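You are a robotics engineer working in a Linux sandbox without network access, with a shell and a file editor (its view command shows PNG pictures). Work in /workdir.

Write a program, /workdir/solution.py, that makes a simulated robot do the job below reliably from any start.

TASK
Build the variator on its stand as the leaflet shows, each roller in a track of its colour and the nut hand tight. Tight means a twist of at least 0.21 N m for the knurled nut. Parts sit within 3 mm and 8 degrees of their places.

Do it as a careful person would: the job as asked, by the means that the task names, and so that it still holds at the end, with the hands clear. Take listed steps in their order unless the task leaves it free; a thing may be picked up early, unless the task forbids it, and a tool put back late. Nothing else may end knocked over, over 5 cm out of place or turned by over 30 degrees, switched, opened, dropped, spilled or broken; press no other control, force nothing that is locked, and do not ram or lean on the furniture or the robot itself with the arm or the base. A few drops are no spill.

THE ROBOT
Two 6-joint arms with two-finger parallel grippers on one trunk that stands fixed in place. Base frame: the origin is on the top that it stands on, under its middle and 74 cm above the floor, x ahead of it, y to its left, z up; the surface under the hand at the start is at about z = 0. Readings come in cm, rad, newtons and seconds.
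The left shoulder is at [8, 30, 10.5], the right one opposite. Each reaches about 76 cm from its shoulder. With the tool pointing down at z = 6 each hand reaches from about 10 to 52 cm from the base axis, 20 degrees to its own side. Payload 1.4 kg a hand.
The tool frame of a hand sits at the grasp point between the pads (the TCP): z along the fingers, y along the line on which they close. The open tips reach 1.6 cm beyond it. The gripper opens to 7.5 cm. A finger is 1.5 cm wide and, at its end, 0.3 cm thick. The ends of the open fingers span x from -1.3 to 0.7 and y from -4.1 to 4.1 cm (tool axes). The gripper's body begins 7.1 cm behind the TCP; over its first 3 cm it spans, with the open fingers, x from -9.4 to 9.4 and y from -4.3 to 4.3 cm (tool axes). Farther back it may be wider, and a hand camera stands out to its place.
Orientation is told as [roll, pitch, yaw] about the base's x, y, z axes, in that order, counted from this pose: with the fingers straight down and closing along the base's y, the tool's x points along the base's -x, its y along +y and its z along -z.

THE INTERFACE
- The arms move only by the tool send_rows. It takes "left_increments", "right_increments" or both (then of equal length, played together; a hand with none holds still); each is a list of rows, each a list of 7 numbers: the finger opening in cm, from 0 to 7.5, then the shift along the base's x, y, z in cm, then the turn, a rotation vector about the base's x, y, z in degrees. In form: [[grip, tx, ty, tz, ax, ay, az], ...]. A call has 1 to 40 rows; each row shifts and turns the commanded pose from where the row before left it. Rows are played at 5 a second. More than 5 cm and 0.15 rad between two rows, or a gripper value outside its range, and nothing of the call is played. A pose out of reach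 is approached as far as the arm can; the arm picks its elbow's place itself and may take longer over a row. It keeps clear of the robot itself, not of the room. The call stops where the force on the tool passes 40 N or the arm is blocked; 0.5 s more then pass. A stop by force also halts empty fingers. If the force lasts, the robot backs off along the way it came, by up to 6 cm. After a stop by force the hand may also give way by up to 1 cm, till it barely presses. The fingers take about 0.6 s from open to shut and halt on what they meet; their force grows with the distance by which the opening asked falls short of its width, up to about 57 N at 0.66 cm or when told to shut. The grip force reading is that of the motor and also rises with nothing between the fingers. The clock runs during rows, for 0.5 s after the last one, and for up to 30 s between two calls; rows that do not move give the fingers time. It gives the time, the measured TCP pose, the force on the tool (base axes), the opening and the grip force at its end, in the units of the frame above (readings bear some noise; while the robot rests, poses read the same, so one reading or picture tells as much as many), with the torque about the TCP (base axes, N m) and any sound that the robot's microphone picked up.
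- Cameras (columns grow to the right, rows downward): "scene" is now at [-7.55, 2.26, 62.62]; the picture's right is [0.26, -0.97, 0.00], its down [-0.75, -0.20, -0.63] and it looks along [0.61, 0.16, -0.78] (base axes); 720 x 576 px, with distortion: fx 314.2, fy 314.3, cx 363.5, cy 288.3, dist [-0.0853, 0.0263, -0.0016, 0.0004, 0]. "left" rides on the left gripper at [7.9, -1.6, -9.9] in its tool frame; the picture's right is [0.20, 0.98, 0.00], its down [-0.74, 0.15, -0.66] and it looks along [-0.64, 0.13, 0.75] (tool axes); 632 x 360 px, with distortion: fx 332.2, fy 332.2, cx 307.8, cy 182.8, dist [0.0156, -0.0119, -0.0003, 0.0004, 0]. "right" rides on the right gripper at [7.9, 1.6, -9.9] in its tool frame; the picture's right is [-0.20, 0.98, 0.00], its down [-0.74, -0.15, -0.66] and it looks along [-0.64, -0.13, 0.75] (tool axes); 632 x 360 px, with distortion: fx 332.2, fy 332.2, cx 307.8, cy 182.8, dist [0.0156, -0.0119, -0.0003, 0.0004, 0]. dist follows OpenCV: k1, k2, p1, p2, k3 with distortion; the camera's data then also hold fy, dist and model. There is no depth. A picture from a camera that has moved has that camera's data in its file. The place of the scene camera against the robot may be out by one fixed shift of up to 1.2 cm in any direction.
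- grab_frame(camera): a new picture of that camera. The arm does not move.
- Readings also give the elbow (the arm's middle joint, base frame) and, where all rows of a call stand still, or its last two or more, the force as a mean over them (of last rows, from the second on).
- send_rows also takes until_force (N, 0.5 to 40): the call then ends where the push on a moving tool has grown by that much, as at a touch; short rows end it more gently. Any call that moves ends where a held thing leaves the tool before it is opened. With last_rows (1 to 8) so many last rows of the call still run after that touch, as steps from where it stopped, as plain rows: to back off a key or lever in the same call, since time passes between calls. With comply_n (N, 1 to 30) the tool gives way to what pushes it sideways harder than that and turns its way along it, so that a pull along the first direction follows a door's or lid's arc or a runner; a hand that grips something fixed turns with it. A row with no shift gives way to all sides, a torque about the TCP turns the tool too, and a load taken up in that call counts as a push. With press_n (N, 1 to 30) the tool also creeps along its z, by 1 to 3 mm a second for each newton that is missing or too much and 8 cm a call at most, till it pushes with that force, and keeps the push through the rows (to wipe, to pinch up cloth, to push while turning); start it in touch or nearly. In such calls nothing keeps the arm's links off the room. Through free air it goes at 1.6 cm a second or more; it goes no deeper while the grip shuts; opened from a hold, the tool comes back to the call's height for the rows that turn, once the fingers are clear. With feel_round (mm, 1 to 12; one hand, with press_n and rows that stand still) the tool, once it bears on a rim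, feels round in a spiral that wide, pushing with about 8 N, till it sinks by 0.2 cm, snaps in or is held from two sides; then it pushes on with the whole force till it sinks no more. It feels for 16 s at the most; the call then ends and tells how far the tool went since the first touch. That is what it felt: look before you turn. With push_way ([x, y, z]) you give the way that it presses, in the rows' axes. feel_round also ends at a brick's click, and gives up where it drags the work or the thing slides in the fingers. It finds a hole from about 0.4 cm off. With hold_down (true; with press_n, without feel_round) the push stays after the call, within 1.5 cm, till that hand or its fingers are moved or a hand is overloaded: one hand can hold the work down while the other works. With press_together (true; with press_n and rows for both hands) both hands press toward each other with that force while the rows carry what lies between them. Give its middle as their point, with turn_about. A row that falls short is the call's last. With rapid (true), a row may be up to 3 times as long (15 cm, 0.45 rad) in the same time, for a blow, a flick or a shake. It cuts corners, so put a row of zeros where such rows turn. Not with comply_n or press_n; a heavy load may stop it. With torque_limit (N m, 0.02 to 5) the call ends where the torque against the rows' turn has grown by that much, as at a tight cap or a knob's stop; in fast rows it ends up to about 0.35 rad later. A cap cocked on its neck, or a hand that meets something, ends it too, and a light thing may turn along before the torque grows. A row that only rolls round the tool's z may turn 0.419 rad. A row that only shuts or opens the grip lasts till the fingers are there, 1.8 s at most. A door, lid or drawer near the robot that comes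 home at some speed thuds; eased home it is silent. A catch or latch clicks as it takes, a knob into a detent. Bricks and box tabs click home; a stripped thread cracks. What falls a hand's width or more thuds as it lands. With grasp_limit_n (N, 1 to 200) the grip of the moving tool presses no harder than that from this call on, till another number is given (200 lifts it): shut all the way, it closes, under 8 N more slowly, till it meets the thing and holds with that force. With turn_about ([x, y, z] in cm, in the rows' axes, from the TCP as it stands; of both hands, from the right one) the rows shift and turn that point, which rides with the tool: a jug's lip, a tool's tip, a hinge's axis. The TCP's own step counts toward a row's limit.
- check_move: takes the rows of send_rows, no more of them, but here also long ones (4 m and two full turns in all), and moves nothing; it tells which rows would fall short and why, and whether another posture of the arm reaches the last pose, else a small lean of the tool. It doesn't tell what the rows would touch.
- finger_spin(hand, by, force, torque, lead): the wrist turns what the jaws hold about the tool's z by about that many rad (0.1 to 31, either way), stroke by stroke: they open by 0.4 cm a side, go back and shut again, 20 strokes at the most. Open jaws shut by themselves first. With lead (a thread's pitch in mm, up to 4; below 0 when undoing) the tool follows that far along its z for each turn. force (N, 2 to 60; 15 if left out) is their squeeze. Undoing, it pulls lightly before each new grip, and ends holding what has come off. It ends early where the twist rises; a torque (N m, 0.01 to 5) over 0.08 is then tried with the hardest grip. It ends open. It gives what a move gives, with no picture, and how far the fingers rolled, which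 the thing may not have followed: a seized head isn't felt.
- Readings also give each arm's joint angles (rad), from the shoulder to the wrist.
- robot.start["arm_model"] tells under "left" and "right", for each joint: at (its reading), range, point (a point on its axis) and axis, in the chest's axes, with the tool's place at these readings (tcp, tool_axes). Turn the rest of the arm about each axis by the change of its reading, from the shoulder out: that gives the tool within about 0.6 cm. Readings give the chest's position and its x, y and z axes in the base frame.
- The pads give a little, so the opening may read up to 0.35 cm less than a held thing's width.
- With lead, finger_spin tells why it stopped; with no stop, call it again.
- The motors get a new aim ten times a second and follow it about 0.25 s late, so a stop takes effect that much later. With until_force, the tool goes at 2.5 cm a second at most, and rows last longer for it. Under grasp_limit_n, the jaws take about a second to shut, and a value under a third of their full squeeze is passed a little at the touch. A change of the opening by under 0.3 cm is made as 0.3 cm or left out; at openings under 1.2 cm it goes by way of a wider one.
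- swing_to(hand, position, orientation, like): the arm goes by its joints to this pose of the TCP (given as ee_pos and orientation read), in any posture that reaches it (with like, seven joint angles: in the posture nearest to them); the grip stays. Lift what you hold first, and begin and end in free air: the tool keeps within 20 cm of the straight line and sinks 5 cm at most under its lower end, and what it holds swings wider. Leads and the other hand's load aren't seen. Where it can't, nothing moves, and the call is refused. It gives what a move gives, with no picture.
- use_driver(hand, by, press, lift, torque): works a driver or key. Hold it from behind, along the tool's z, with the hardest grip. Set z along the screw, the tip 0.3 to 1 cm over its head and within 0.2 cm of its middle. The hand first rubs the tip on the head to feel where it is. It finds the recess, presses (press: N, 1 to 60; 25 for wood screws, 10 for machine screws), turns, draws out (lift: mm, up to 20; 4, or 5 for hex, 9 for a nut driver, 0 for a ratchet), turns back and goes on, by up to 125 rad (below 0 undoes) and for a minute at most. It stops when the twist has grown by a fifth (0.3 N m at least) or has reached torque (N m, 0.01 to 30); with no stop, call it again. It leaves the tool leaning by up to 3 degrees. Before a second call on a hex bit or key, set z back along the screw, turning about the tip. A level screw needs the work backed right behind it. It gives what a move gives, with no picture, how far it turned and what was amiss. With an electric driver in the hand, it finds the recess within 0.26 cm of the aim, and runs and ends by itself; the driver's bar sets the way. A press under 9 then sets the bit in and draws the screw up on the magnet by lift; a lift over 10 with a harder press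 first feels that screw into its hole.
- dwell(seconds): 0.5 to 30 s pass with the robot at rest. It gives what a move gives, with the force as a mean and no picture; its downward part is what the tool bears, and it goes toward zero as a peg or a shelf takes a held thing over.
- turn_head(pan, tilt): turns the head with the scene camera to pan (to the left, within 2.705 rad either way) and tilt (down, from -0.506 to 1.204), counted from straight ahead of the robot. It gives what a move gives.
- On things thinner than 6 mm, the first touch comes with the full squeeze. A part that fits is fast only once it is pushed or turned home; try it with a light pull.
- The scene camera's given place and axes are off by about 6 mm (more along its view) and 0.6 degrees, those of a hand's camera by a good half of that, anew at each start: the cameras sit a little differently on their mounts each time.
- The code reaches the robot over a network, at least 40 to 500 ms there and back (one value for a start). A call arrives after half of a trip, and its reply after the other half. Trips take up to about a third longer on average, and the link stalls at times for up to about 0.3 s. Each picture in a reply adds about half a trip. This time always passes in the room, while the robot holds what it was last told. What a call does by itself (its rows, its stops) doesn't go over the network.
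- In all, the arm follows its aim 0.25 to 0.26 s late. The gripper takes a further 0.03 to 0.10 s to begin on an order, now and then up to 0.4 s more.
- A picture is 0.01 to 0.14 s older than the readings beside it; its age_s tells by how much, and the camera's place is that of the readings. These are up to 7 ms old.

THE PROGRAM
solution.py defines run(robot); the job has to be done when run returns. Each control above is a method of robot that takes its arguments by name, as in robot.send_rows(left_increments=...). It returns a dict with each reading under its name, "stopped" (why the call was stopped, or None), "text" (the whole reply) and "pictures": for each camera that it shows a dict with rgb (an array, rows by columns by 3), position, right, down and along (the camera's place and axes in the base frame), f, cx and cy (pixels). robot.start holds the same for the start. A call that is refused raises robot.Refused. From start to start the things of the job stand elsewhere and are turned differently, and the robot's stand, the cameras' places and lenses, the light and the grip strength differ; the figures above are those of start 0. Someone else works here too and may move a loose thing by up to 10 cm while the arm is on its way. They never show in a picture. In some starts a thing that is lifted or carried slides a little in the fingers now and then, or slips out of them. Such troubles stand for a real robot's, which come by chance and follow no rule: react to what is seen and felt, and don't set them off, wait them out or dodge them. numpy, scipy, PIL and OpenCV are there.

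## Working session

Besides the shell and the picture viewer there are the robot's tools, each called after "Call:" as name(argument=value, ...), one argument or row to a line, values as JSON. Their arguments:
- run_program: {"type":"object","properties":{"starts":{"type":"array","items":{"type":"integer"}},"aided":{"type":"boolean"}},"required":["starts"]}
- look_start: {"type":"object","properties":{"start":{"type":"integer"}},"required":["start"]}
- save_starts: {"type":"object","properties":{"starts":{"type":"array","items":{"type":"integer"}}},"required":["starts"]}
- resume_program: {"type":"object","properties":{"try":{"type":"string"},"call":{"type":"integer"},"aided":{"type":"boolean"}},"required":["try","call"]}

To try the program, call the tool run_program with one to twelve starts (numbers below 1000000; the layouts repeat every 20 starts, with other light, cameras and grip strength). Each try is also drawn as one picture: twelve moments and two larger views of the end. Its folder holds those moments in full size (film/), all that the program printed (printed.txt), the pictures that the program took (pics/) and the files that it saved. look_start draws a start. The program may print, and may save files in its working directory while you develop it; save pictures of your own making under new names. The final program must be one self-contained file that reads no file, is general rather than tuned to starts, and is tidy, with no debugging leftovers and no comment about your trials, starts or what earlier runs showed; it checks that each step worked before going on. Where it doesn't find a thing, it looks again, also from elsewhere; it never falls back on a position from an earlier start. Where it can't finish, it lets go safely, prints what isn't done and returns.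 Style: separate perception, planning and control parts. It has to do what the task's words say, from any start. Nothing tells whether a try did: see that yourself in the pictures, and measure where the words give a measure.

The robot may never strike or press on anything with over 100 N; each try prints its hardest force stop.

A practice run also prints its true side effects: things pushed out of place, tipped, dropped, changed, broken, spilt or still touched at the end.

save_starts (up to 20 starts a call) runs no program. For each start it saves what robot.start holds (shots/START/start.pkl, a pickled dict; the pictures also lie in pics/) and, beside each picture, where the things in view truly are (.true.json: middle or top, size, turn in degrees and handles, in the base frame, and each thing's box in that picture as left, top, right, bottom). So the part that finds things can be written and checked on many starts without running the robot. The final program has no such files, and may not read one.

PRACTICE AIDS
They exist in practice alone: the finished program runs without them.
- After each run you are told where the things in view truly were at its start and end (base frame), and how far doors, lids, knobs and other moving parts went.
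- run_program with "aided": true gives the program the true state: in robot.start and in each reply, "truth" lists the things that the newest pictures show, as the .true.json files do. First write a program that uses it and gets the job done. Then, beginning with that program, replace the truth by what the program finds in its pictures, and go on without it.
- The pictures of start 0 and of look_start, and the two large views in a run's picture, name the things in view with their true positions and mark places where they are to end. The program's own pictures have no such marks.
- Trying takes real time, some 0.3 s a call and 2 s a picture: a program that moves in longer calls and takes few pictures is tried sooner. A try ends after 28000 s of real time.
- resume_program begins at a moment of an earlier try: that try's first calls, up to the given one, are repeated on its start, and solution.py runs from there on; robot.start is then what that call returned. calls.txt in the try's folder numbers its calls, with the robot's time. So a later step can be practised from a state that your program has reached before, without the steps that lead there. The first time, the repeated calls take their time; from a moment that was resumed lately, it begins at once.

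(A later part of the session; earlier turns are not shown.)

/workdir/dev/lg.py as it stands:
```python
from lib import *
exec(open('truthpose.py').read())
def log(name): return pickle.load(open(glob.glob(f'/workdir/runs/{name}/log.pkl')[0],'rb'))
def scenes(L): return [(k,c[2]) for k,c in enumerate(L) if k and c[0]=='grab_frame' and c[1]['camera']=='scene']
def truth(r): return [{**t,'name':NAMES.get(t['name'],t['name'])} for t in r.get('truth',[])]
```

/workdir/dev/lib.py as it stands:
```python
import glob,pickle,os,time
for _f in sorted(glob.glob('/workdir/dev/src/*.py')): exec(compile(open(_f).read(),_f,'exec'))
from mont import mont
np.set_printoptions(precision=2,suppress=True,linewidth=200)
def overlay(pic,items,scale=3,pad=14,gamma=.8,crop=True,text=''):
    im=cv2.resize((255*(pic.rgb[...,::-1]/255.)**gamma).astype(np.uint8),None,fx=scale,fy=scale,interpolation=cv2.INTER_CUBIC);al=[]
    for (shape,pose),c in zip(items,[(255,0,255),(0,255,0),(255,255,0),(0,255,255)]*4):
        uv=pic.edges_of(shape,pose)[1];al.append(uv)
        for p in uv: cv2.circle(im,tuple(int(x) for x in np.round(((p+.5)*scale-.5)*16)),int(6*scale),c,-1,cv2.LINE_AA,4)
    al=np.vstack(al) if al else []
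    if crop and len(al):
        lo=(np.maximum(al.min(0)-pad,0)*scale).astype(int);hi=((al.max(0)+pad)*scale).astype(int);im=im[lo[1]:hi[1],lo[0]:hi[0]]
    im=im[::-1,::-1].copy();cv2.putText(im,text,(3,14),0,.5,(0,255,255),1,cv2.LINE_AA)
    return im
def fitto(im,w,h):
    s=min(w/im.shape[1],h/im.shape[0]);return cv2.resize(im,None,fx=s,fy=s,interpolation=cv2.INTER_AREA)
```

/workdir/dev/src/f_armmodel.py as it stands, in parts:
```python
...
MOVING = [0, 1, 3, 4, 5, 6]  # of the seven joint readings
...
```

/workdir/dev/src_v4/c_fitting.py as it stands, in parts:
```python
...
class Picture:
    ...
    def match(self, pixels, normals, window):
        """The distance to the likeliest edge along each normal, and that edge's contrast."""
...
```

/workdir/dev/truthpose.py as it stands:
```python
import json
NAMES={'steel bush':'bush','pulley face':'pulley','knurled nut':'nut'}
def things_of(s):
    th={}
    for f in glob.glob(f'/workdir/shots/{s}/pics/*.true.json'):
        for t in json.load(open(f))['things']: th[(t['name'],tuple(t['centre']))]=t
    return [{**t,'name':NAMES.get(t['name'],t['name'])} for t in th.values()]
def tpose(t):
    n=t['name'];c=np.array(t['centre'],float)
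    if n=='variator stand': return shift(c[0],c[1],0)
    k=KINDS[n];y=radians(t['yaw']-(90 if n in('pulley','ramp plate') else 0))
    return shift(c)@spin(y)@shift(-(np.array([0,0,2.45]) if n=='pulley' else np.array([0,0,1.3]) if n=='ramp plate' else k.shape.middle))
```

```bash
cd /workdir/dev; sed -n '/^\[1[0-9][0-9]\]/,$p' ../runs/019_start51/notes.txt | grep -v "held fits" | awk 'NR>18' | cut -c1-175 | head -90; python - <<'E'
from lg import *
L=log('019_start51');last={}
for k,e in enumerate(L[1:],1):
    for t in truth(e[2]):
        if t['name'] in('variator stand','pulley parts board'):
            c=t['centre']
            if t['name'] not in last or norm(np.array(c)-last[t['name']])>.25: print(k,t['name'],c,t['tilt'])
            last[t['name']]=c
E
```

```text
[131] confirm 0.31 [-0.3   0.04 -0.   -0.03 -0.23 -1.3 ] 2.92 #52 col 1.00
[131] SETBACK the red roller is not seen in its seat
[133] survey 0.57 0.57 [-0.11 -0.02  0.2 ]
[135]     register 0.61 [-0.04 -0.05 -0.02  0.16 -0.13  0.04]
[135]   first red roller 0.45 [21.86 -5.81  5.21] 2.11 #53 col 1.00
[137]     register 0.63 [-0.04  0.06 -0.   -0.26 -0.08  0.07]
[137]   twice red roller 0.38 [21.9  -5.62  4.62] 0.0 104.5 #54 col 0.95
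[137]   first red roller 0.44 [23.46 -8.14  5.27] 0.03 #55 col 1.00
[139]     register 0.63 [ 0.06 -0.02  0.   -0.14 -0.1  -0.19]
[139]   twice red roller 0.33 [22.1  -8.02  7.35] 0.0 9.38 #56 col 0.50
[139]   first red roller 0.21 [ 25.65 -11.33   5.4 ] 3.15 #57 col 0.68
[141]   first red roller 0.6 [ 41.03 -23.54   1.55] 0.91 #58 col 1.00
[143]   twice red roller 0.62 [ 40.9  -23.36   1.82] 0.0 -179.83 #59 col 1.00
[143] plan red roller right 1 1.21 lean [15.  15.1] [22.3  -5.43  5.12] [ 0.17  0.29  1.84  0.78  1.6   0.17  0.95  0.01  2.01  0.91  1.42 -0.48]
[145]   hover 0.67 [ 0.01  0.01  0.06 -1.49  0.01 -0.82] #60 col 1.00
[147]   at grip [-0.04  0.06  0.08  0.01  0.44 -0.11]
[148]   shut 1.39 [ 0.    0.04  0.07 -0.28  0.22 -0.07]
[150]   held 0.56 #61 col 1.00
[152]   held 0.59 #62 col 1.00
[152]     register 0.6 [-0.05  0.12  0.02 -0.14  0.31  0.29]
[154]   held 0.44 #63 col 1.00
[154]     register 0.59 [ 0.09  0.05 -0.03 -1.03  0.1  -0.3 ]
[160]     settled [0. 0.] [ 0.54  1.01  0.19  2.41 -1.25  0.18]
[161]     lower 0.34 [ 0.44  0.79  1.04  2.12 -1.33  0.03] [-2.1, 4.0, 23.8]
[163]   held 0.5 #64 col 1.00
[163]     wide register 0.39 0.4
[163]     register 0.39 [ 0.1  -0.52 -0.03  0.56 -0.69  0.13]
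[169]     settled [0. 0.] [ 0.36  0.74  0.11  1.43 -0.35 -0.08]
[170]     lower 0.26 [ 0.32  0.71  1.22  2.   -0.8   0.06] [1.1, 13.1, 19.3]
[171]    STOPPED send_rows stopped in row 4 (right hand): the arm was blocked; the commanded pose is now the measured one
[171]    EXTRA send_rows {'stops so far': 1, 'stopped in row 4 (right hand)': 'the arm was blocked; the commanded pose is now the measured one'}
[171] SETBACK the right arm stopped: stopped in row 4 (right hand): the arm was blocked; the commanded pose is now the measured one
[172]    EXTRA send_rows {'stops so far': 1}
[173]    EXTRA send_rows {'stops so far': 1}
[174]    EXTRA send_rows {'stops so far': 1}
[174]     lower 0.06 [ 0.06  0.04 -0.01  0.23  0.13 -0.33] [2.7, 0.5, -0.2]
[175]    EXTRA send_rows {'stops so far': 1}
[175]     lower -1.14 [ 0.09  0.04 -0.26  0.51 -0.24 -0.38] [0.5, 0.9, 6.9]
[176]    EXTRA send_rows {'stops so far': 1}
[177]    EXTRA send_rows {'stops so far': 1}
[178]    EXTRA send_rows {'stops so far': 1}
[179]    EXTRA send_rows {'stops so far': 1}
[180] survey 0.57 0.57 [-0.26  0.34  0.28]
[181]    EXTRA send_rows {'stops so far': 1}
[182]     register 0.58 [-0.12  0.29  0.01  0.89  0.2   0.39]
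[182]   first red roller 0.5 [ 28.67 -14.61   5.8 ] 1.02 #65 col 1.00
[183]    EXTRA send_rows {'stops so far': 1}
[184]   twice red roller 0.37 [ 31.13 -15.11   4.  ] 0.0 172.31 #66 col 0.90
[184]   first red roller 0.48 [21.87 -4.69  5.33] 0.48 #67 col 1.00
[185]    EXTRA send_rows {'stops so far': 1}
[186]     register 0.61 [-0.03  0.02  0.03 -0.4   0.28 -0.12]
[186]   twice red roller 0.38 [22.28 -4.57  4.83] 0.0 80.91 #68 col 1.00
[186]   first red roller 0.35 [21.6  -5.87  5.46] 2.89 #69 col 1.00
[187]    EXTRA send_rows {'stops so far': 1}
[188]     register 0.62 [ 0.04 -0.02  0.03 -0.34  0.07 -0.4 ]
[188]   twice red roller 0.4 [21.71 -6.09  5.71] 9.18 105.41 #70 col 1.00
[189]    EXTRA send_rows {'stops so far': 1}
[190]   first red roller 0.57 [ 33.01 -13.57   1.43] 0.48 #71 col 1.00
[191]    EXTRA send_rows {'stops so far': 1}
[192]   twice red roller 0.58 [ 33.1  -13.63   1.24] 0.0 30.17 #72 col 1.00
[192] plan red roller right 0 1.23 lean [15.   15.39] [22.3  -5.48  5.12] [ 0.52  0.15  2.04  0.72  1.55  0.    0.95  0.01  2.02  0.9   1.42 -0.49]
[193]    EXTRA send_rows {'stops so far': 1}
[194]   hover 0.74 [-0.   -0.02 -0.03 -0.13 -0.07  0.5 ] #73 col 1.00
[195]    EXTRA send_rows {'stops so far': 1}
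[196]    EXTRA send_rows {'stops so far': 1}
[197]    EXTRA send_rows {'stops so far': 1}
[197]   at grip [ 0.15 -0.03 -0.02 -0.01 -0.19 -0.12]
[198]    EXTRA send_rows {'stops so far': 1}
[198]   shut 1.39 [ 0.1  -0.03 -0.04  0.06 -0.08 -0.2 ]
[199]    EXTRA send_rows {'stops so far': 1}
[200]   held 0.57 #74 col 1.00
[201]    EXTRA send_rows {'stops so far': 1}
[202]   held 0.62 #75 col 1.00
[202]     register 0.6 [-0.06  0.08  0.02 -0.39  0.17 -0.05]
[203]    EXTRA send_rows {'stops so far': 1}
[204]   held 0.47 #76 col 1.00
[204]     register 0.49 [ 0.17  0.01  0.01 -0.8   0.18 -0.19]
[205]    EXTRA send_rows {'stops so far': 1}
[206]    EXTRA send_rows {'stops so far': 1}
[207]    EXTRA send_rows {'stops so far': 1}
[208]    EXTRA send_rows {'stops so far': 1}
[209]    EXTRA send_rows {'stops so far': 1}
[210]    EXTRA send_rows {'stops so far': 1}
[210]     settled [0. 0.] [ 0.44  0.75  0.11  1.64 -0.84  0.07]
[211]    EXTRA send_rows {'stops so far': 1}
[211]     lower 0.26 [ 0.4   0.7   1.2   2.22 -1.29  0.08] [-1.7, 5.8, 22.1]
[212]    EXTRA send_rows {'stops so far': 1}
[213]   held 0.52 #77 col 1.00
[213]     wide register 0.37 0.4
[213]     register 0.37 [ 0.04 -0.49 -0.01  0.56 -0.64 -0.42]
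1 variator stand [21.8, -9.0, 4.6] 0
1 pulley parts board [29.3, 16.3, 1.8] 0
392 variator stand [21.1, -6.9, 4.6] 0
401 variator stand [21.3, -5.5, 4.7] 0
402 variator stand [21.5, -5.3, 4.6] 0
404 variator stand [21.5, -5.3, 5.1] 0
407 variator stand [21.4, -5.3, 4.6] 0
408 variator stand [21.4, -5.2, 5.3] 0
410 variator stand [21.4, -3.7, 5.0] 3
410 pulley parts board [29.5, 17.5, 1.8] 0
413 variator stand [21.9, -2.3, 4.8] 1
413 pulley parts board [29.9, 19.0, 1.8] 0
417 variator stand [21.8, -2.6, 5.2] 1
419 variator stand [22.0, -2.1, 5.0] 3
420 variator stand [22.2, -1.5, 5.0] 3
420 pulley parts board [30.1, 19.6, 1.8] 0
426 variator stand [22.5, -1.0, 5.2] 3
427 variator stand [23.0, 0.1, 9.7] 1
428 variator stand [26.5, -22.9, 6.6] 9
429 variator stand [26.6, -22.5, 6.5] 9
```

```bash
cd /workdir/dev; sed -n '/^\[10[0-9]\]/,/^\[131\]/p' ../runs/019_start51/notes.txt | grep -v "held fits\|EXTRA" | cut -c1-175 | tail -24; cat calls.py | head -30; python - <<'E'
from lg import *
L=log('019_start51')
for k in (118,120,127,129,131,152,154,163):
    print(k,L[k][0],[(t['centre'],t['yaw']) for t in truth(L[k][2]) if t['name']=='red roller' and t['centre'][2]>3],L[k][2]['right_ft_force'],np.array(L[k][2]['right_joint angles'])[MOVING])
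for k in range(153,162): print(k,L[k][2]['right_ee_pos'],L[k][2]['right_orientation'],L[k][2]['right_ft_force'],L[k][2]['right_torque'])
E
```

```text
[100]     register 0.5 [-0.05  0.03 -0.03 -0.08 -0.04  0.  ]
[100] confirm 0.7 [-0.05 -0.02 -0.05 -0.18  0.02 -0.04] 0.06 #45 col 1.00
[102] survey 0.57 0.57 [-0.15 -0.04  0.12]
[104]   first red roller 0.65 [ 41.19 -30.74   1.34] 3.98 #46 col 1.00
[106]   twice red roller 0.63 [ 40.97 -30.33   1.75] 7.16 4.59 #47 col 1.00
[106] plan red roller right 0 1.9 lean [16.59 14.98] [22.37 -5.37  5.2 ] [-0.1   0.3   1.84  0.8   1.4  -0.13  0.95  0.02  2.    0.91  1.42 -0.48]
[108]   hover 0.66 [ 0.04 -0.    0.08 -1.87 -0.15  0.12] #48 col 1.00
[111]   at grip [-0.02  0.13  0.15  0.01 -0.24  0.03]
[112]   shut 1.39 [ 0.    0.16  0.18  0.01 -0.13  0.15]
[114]   held 0.58 #49 col 1.00
[116]   held 0.66 #50 col 1.00
[116]     register 0.63 [-0.07  0.06 -0.07  0.02  0.2   0.29]
[118]   held 0.58 #51 col 0.99
[118]     register 0.61 [ 0.02  0.01  0.   -0.08 -0.16 -0.29]
[124]     settled [0. 0.] [ 0.03  0.16 -0.02  0.45 -0.16 -0.03]
[125]     lower 0.13 [ 0.    0.28  0.68  0.54 -0.39 -0.03] [0.7, 0.4, 4.2]
[126]     lower -0.45 [ 0.19  0.65  0.2   1.67 -1.02  0.03] [0.2, 0.1, 6.0]
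[131]     register 0.62 [ 0.02 -0.07 -0.    0.02  0.   -0.07]
from lg import *
import sys
L=log(sys.argv[1]);ims=[]
for k in eval('['+sys.argv[2]+']'):
    n,kw,r=L[k]
    if n=='grab_frame': ims.append(fitto(cv2.putText(Picture(r['pictures'][kw['camera']]).rgb[::(1 if kw['camera']=='scene' else -1),::(1 if kw['camera']=='scene' else -1),::-1].copy(),str(k),(5,20),0,.6,(0,255,255),2),632,360))
    else:
        s=[x for x in SIDES if x+'_increments' in kw][0]
        print(k,s,len(kw[s+'_increments']),'grip',kw[s+'_increments'][-1][0],r[s+'_ee_pos'],r[s+'_joint angles'],r[s+'_grip_width'],r[s+'_ft_force'],(r['stopped'] or '')[:60])
if ims: mont(ims,'../tmp/m.png',int(sys.argv[3]) if len(sys.argv)>3 else 2)Traceback (most recent call last):
  File "<stdin>", line 4, in <module>
KeyError: 'right_ft_force'
```

```bash
cd /workdir/dev; python - <<'E'
from lg import *
L=log('019_start51')
for k in (118,127,129,131,152,154,163):
    print(k,L[k][0],[(t['centre'],t['yaw']) for t in truth(L[k][2]) if t['name']=='red roller' and t['centre'][2]>3])
for k in [*range(117,129),*range(151,162),171]:
    r=L[k][2]
    if 'right_ee_pos' in r and L[k][0]=='send_rows': print(k,r['right_ee_pos'],r['right_ft_force'],r['right_torque'],np.array(r['right_joint angles'])[MOVING],r['right_elbow'],r['left_elbow'])
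print(L[171][2]['text'][-700:])
E
python calls.py 019_start51 "118,131,154,163"
```

```text
118 grab_frame [([22.1, -6.4, 6.8], 83.0)]
127 send_rows [([22.2, -6.4, 6.2], 83.0)]
129 send_rows [([21.9, -6.2, 5.5], 77.0)]
131 grab_frame [([21.9, -6.2, 5.5], 77.0)]
152 grab_frame [([22.1, -6.5, 11.5], 84.0), ([21.9, -6.2, 5.5], 77.0)]
154 grab_frame [([22.0, -6.0, 7.6], 84.0), ([22.0, -6.1, 5.5], 76.0)]
163 grab_frame [([22.6, -4.8, 7.0], 84.0), ([22.0, -6.3, 5.4], 52.0)]
117 [22.14, -6.89, 8.83] [0.7, 0.5, 0.0] [-0.02, -0.02, -0.02] [ 0.94  0.01  1.95  0.98  1.41 -0.5 ] [7.29, -28.31, 36.9] [-6.99, 29.89, 32.18]
119 [22.19, -7.5, 9.35] [0.0, 1.1, -0.6] [-0.02, -0.04, -0.06] [ 0.92 -0.02  1.95  1.    1.4  -0.52] [6.88, -28.8, 36.91] [-6.99, 29.89, 32.18]
120 [22.15, -7.48, 9.43] [-0.2, -0.9, -0.8] [0.04, -0.02, 0.02] [ 0.93 -0.02  1.95  1.01  1.41 -0.51] [6.92, -28.69, 36.9] [-6.99, 29.89, 32.18]
121 [22.25, -7.57, 9.39] [1.3, 2.5, 1.8] [-0.04, 0.01, -0.01] [ 0.92 -0.02  1.95  1.    1.41 -0.52] [6.88, -28.79, 36.89] [-6.99, 29.89, 32.18]
122 [22.11, -7.48, 9.44] [-0.3, 0.2, 0.2] [0.07, -0.04, 0.03] [ 0.93 -0.01  1.94  1.01  1.41 -0.51] [7.0, -28.71, 36.89] [-6.99, 29.89, 32.18]
123 [22.19, -7.55, 9.36] [0.6, 3.1, 2.5] [-0.01, -0.01, -0.04] [ 0.92 -0.02  1.95  1.    1.4  -0.52] [6.91, -28.78, 36.92] [-6.99, 29.89, 32.18]
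124 [22.14, -7.49, 9.3] [0.5, 0.6, 1.1] [0.03, -0.02, 0.04] [ 0.93 -0.02  1.96  1.    1.41 -0.51] [6.91, -28.78, 36.92] [-6.99, 29.89, 32.18]
125 [22.1, -7.37, 8.65] [0.7, 0.4, 4.2] [-0.01, 0.01, -0.02] [ 0.93 -0.02  1.98  0.97  1.41 -0.51] [6.91, -28.7, 36.9] [-6.99, 29.89, 32.18]
126 [22.27, -7.02, 8.15] [0.2, 0.1, 6.0] [0.1, -0.05, 0.01] [ 0.93 -0.02  2.    0.93  1.41 -0.51] [6.9, -28.81, 36.9] [-6.99, 29.89, 32.18]
127 [22.26, -6.98, 8.21] [0.6, 0.8, 0.3] [0.05, -0.03, 0.01] [ 0.93 -0.02  2.    0.93  1.4  -0.51] [6.9, -28.81, 36.9] [-6.99, 29.89, 32.18]
128 [22.02, -7.29, 8.12] [-0.5, -0.2, 0.1] [0.06, -0.02, 0.01] [ 0.93 -0.02  2.    0.94  1.41 -0.51] [6.9, -28.81, 36.9] [-6.99, 29.89, 32.18]
151 [22.18, -7.13, 13.54] [0.7, 0.5, 0.5] [-0.04, 0.0, 0.01] [ 0.94 -0.02  1.79  1.16  1.42 -0.49] [6.79, -28.82, 36.91] [-6.99, 29.89, 32.18]
153 [22.1, -6.65, 9.65] [-0.5, 0.8, 8.4] [-0.06, 0.04, -0.02] [ 0.95 -0.    1.93  1.    1.42 -0.49] [7.11, -28.39, 36.91] [-6.99, 29.89, 32.18]
155 [22.16, -6.35, 9.55] [-1.9, -0.7, 12.1] [-0.03, 0.04, 0.0] [ 0.96  0.    1.93  0.99  1.43 -0.47] [7.11, -28.39, 36.91] [-6.99, 29.89, 32.18]
156 [22.32, -6.25, 9.44] [-1.9, -0.5, 16.0] [-0.04, 0.05, 0.01] [ 0.96  0.01  1.93  0.98  1.43 -0.47] [7.21, -28.2, 36.9] [-6.99, 29.89, 32.18]
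157 [22.48, -6.02, 9.36] [-2.4, -0.3, 18.8] [0.0, 0.06, 0.01] [ 0.95  0.01  1.93  0.97  1.42 -0.48] [7.29, -28.11, 36.9] [-6.99, 29.89, 32.18]
158 [22.6, -5.75, 9.13] [-0.7, 1.3, 23.0] [0.02, 0.1, 0.0] [ 0.96  0.02  1.93  0.96  1.43 -0.48] [7.4, -27.99, 36.89] [-6.99, 29.89, 32.18]
159 [22.76, -5.54, 8.77] [-3.0, 1.6, 20.4] [0.13, -0.03, -0.03] [ 0.96  0.03  1.93  0.94  1.43 -0.48] [7.6, -27.68, 36.9] [-6.99, 29.89, 32.18]
160 [22.69, -5.78, 8.78] [-1.4, 3.3, 19.1] [0.2, -0.07, -0.04] [ 0.96  0.02  1.94  0.95  1.43 -0.48] [7.5, -27.92, 36.91] [-6.99, 29.89, 32.18]
161 [22.58, -5.99, 8.28] [-2.1, 4.0, 23.8] [0.18, -0.15, -0.06] [ 0.96  0.02  1.96  0.93  1.43 -0.48] [7.4, -27.99, 36.89] [-6.99, 29.89, 32.18]
171 [23.14, -4.67, 9.32] [-0.4, 2.6, 2.8] [0.07, 0.03, -0.02] [ 0.95 -0.01  1.96  0.87  1.39 -0.48] [7.01, -28.61, 36.91] [-7.11, 29.9, 32.2]
eft_joint angles: [-0.009, -0.607, 0.0, 2.103, -0.195, 1.559, 0.007]
left_elbow: [-7.11, 29.9, 32.2]
right_ee_pos: [23.14, -4.67, 9.32]
right_orientation: [0.005, -0.362, 1.454]
right_ft_force: [-0.4, 2.6, 2.8]
right_torque: [0.07, 0.03, -0.02]
right_grip_width: 1.39
right_finger_force: 50.9
right_joint angles: [0.946, -0.009, 0.0, 1.958, 0.874, 1.393, -0.48]
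right_elbow: [7.01, -28.61, 36.91]
right joints allow a turn about the tool's z of: [2.618, -1.571]
chest position: [-0.0, 0.0, 10.5]
chest axes: [[1.0, 0.0, 0.0], [0.0, 1.0, 0.0], [0.0, 0.0, 1.0]]
head pan, tilt: [-0.002, 1.1]
stops so far: 1
stopped in row 4 (right hand): the arm was blocked; the commanded pose is now the measured one
```

View /workdir/tmp/m.png

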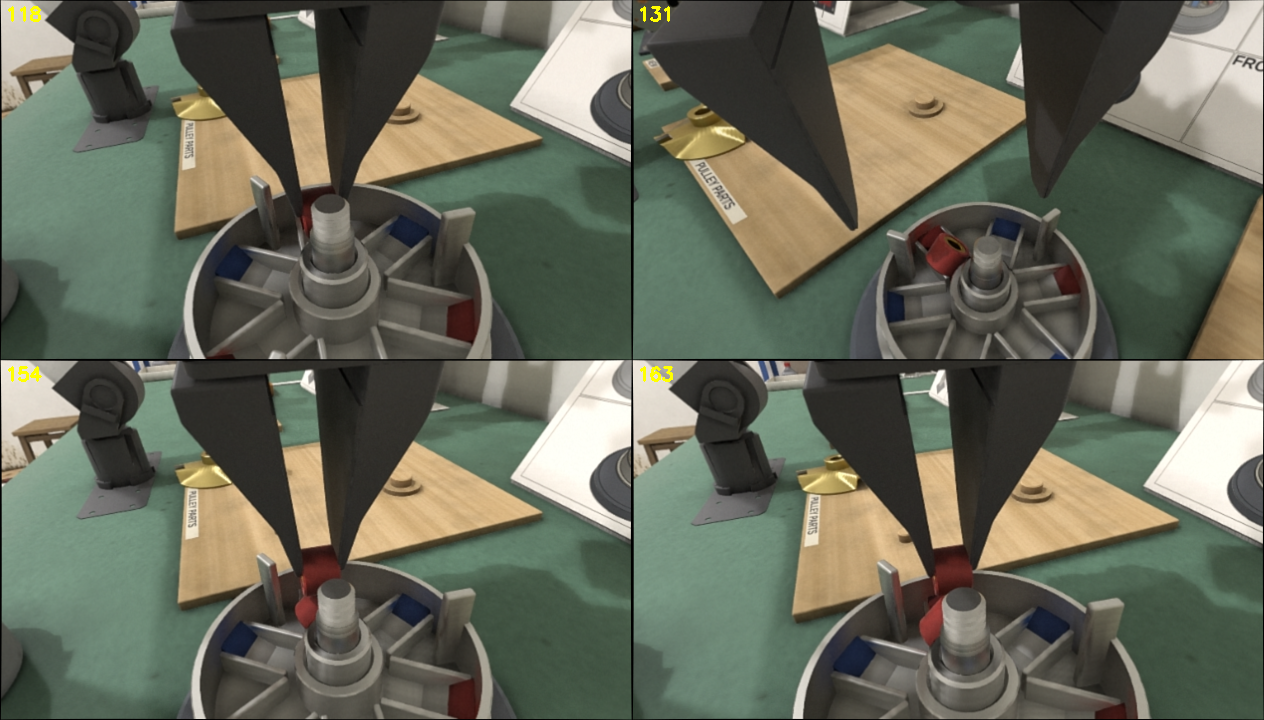

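```bash
cd /workdir/dev; grep "held fits" ../runs/019_start51/notes.txt | sed -n 7,12p | cut -c1-150; python - <<'E'
import glob,re,numpy as np
# how often does the 'slid' fit win, and by how much does the held pose change
for f in sorted(glob.glob('../runs/01[589]_start*/notes.txt')):
    kind=''
    for l in open(f):
        if '] plan ' in l: kind=l.split()[2]
        m=re.match(r'\[(\d+)\]\s+held fits (\S+) (\S+) \[(.*?)\] \[(.*?)\]',l)
        if m:
            a,b=float(m[2]),float(m[3]);s=np.array(m[4].split(),float);t=np.array(m[5].split(),float)
            w=t if b>1.2*a+.02 else s
            if (np.linalg.norm(w[:3])>.25 or abs(w[4])>5) and 'start51' not in f: print(f[8:19],m[1],kind,a,b,'SLID' if w is t else '',w)
E
echo; sed -n '/^\[1[0-9][0-9]\]/,$p' ../runs/019_start57/notes.txt | grep -v "held\|EXTRA\|register\|lower\|settled\|grip\|shut" | cut -c1-165 | sed -n 8,40p
```

```text
[114]     held fits 0.58 0.52 [-0.12 -0.04  0.02  0.42 -0.02 -0.12] [ 0.   -0.02 -0.2   0.46  0.01 -0.05]
[116]     held fits 0.66 0.67 [-0.06 -0.02  0.08  0.5  -0.03  0.17] [-0.1  -0.02  0.15  0.51 -0.03  0.05]
[118]     held fits 0.41 0.58 [-0.03  0.01  0.01  0.09 -0.07  0.24] [-0.64  0.04  0.75 -0.08 -0.17  0.37]
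[150]     held fits 0.56 0.56 [-0.12  0.01  0.04 -0.21 -0.    0.13] [-0.22  0.    0.18 -0.21  0.01  0.08]
[152]     held fits 0.59 0.6 [-0.03 -0.01  0.06 -0.01  0.    0.04] [-0.14 -0.02  0.22 -0.08 -0.02 -0.11]
[154]     held fits 0.44 0.45 [ 0.01 -0.03  0.01 -0.03 -0.02 -0.13] [ 0.08 -0.02 -0.07  0.02 -0.   -0.05]
015_start23 183 red 0.36 0.53 SLID [ 0.15 -0.02  0.24  0.03 -0.   -0.5 ]
015_start25 225 red 0.38 0.55 SLID [-0.51  0.01  0.67  0.07  0.01  0.18]
015_start27 81 pulley 0.25 0.48 SLID [0.08 0.01 0.32 0.22 0.03 0.83]
015_start27 174 red 0.43 0.54 SLID [-0.21 -0.01 -0.32  0.33  0.04  0.29]
015_start27 176 red 0.41 0.54 SLID [-0.21 -0.   -0.16  0.25  0.09 -0.  ]
019_start45 370 ramp 0.55 0.61  [ 0.03 -0.03  0.3  -0.55  0.66 -1.05]
019_start50 47 bush 0.47 0.59 SLID [-0.17  0.01  0.21  0.48  4.16 -0.29]
019_start50 137 red 0.27 0.41 SLID [-0.47  0.02  0.49  0.03  0.01  0.35]
019_start52 116 red 0.35 0.46 SLID [-0.69  0.02  0.61  0.14  0.16  0.64]
019_start52 134 red 0.38 0.51 SLID [ 0.43  0.01 -0.24  0.36  0.34  0.63]
019_start52 207 red 0.37 0.5 SLID [-0.29 -0.01  0.1  -0.2   0.03 -0.35]
019_start52 374 slide 0.35 0.54 SLID [-0.01 -0.    0.31 -0.11  0.49  0.11]
019_start53 271 blue 0.41 0.52 SLID [-0.28  0.05  0.46  0.02  0.07  0.52]
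019_start58 175 red 0.33 0.62 SLID [-0.38 -0.01 -0.18  0.11 -0.02 -0.34]

[146] survey 0.55 0.55 [-0.15  0.05  0.26]
[148]   first red roller 0.64 [ 46.05 -23.18   1.33] 0.38 #60 col 1.00
[150]   twice red roller 0.64 [ 45.91 -22.94   1.61] 0.0 0.01 #61 col 1.00
[150] plan red roller right 3 1.4 lean [15.   14.82] [24.2   5.91  5.1 ] [0.16 0.46 1.61 0.82 1.59 0.2  1.1  0.41 1.51 0.99 1.68 0.6 ]
[152]   hover 0.57 [0.13 0.02 0.04 0.39 0.   0.55] #62 col 1.00
[181] confirm 0.46 [-0.06 -0.06 -0.    0.06  0.03  0.63] 2.98 #67 col 1.00
[183] survey 0.56 0.56 [-0.09  0.09  0.23]
[185]   first red roller 0.61 [ 45.98 -15.92   1.42] 0.28 #68 col 1.00
[187]   twice red roller 0.64 [ 45.89 -15.79   1.63] 0.0 -0.03 #69 col 1.00
[187] plan red roller right 0 2.23 lean [22.   22.03] [29.17  5.9   5.13] [0.35 0.42 1.68 0.68 1.67 0.38 1.05 0.6  1.22 1.31 1.92 1.62]
[189]   hover 0.07 [ 0.69  0.46 -0.   -0.02 -0.   -3.94] #70 col 0.34
[189] SETBACK the red roller is not where it was
[191] survey 0.56 0.56 [-0.09  0.08  0.24]
[193]   first red roller 0.35 [30.94  4.43  4.78] 0.71 #71 col 1.00
[195]   twice red roller 0.45 [31.18  4.78  4.54] 0.0 147.37 #72 col 1.00
[197]   first red roller 0.45 [31.    5.17  5.1 ] 4.49 #73 col 1.00
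[199]   twice red roller 0.46 [31.15  4.85  4.55] 0.0 153.11 #74 col 1.00
[199] SETBACK no hand can take the red roller as it lies
[201] survey 0.56 0.56 [-0.11  0.03  0.27]
[203]   first red roller 0.27 [30.82  5.2   5.74] 0.05 #75 col 0.89
[205]   first red roller 0.3 [30.71  5.9   5.85] 1.35 #76 col 0.89
[207]   first red roller 0.19 [33.14  9.61  1.57] 0.08 #77 col 0.33
[209]   first red roller 0.51 [21.92  6.11  1.87] 3.97 #78 col 1.00
[211]   twice red roller 0.22 [22.28  5.74  1.63] 0.0 87.03 #79 col 0.39
[214]   first red roller 0.23 [38.63 -8.76  2.01] 2.56 #80 col 0.32
[216]   first red roller 0.14 [24.7  -9.13  2.11] 2.8 #81 col 0.34
[219]   first red roller 0.1 [13.85 11.4   1.84] 1.29 #82 col 0.32
[221]   first red roller 0.06 [36.31 25.47  1.87] 11.65 #83 col 0.34
[223]   first red roller 0.11 [20.95 26.77  0.7 ] 8.09 #84 col 0.32
[226]   first red roller 0.08 [ 14.07 -11.51   1.78] 0.22 #85 col 0.32
[228]   first red roller 0.16 [ 38.97 -24.7    1.67] 10.68 #86 col 0.34
[230]   first red roller 0.14 [ 20.79 -28.27   1.66] 6.85 #87 col 0.32
[233]   first red roller 0.12 [20.62 39.8   1.61] 1.17 #88 col 0.33
```

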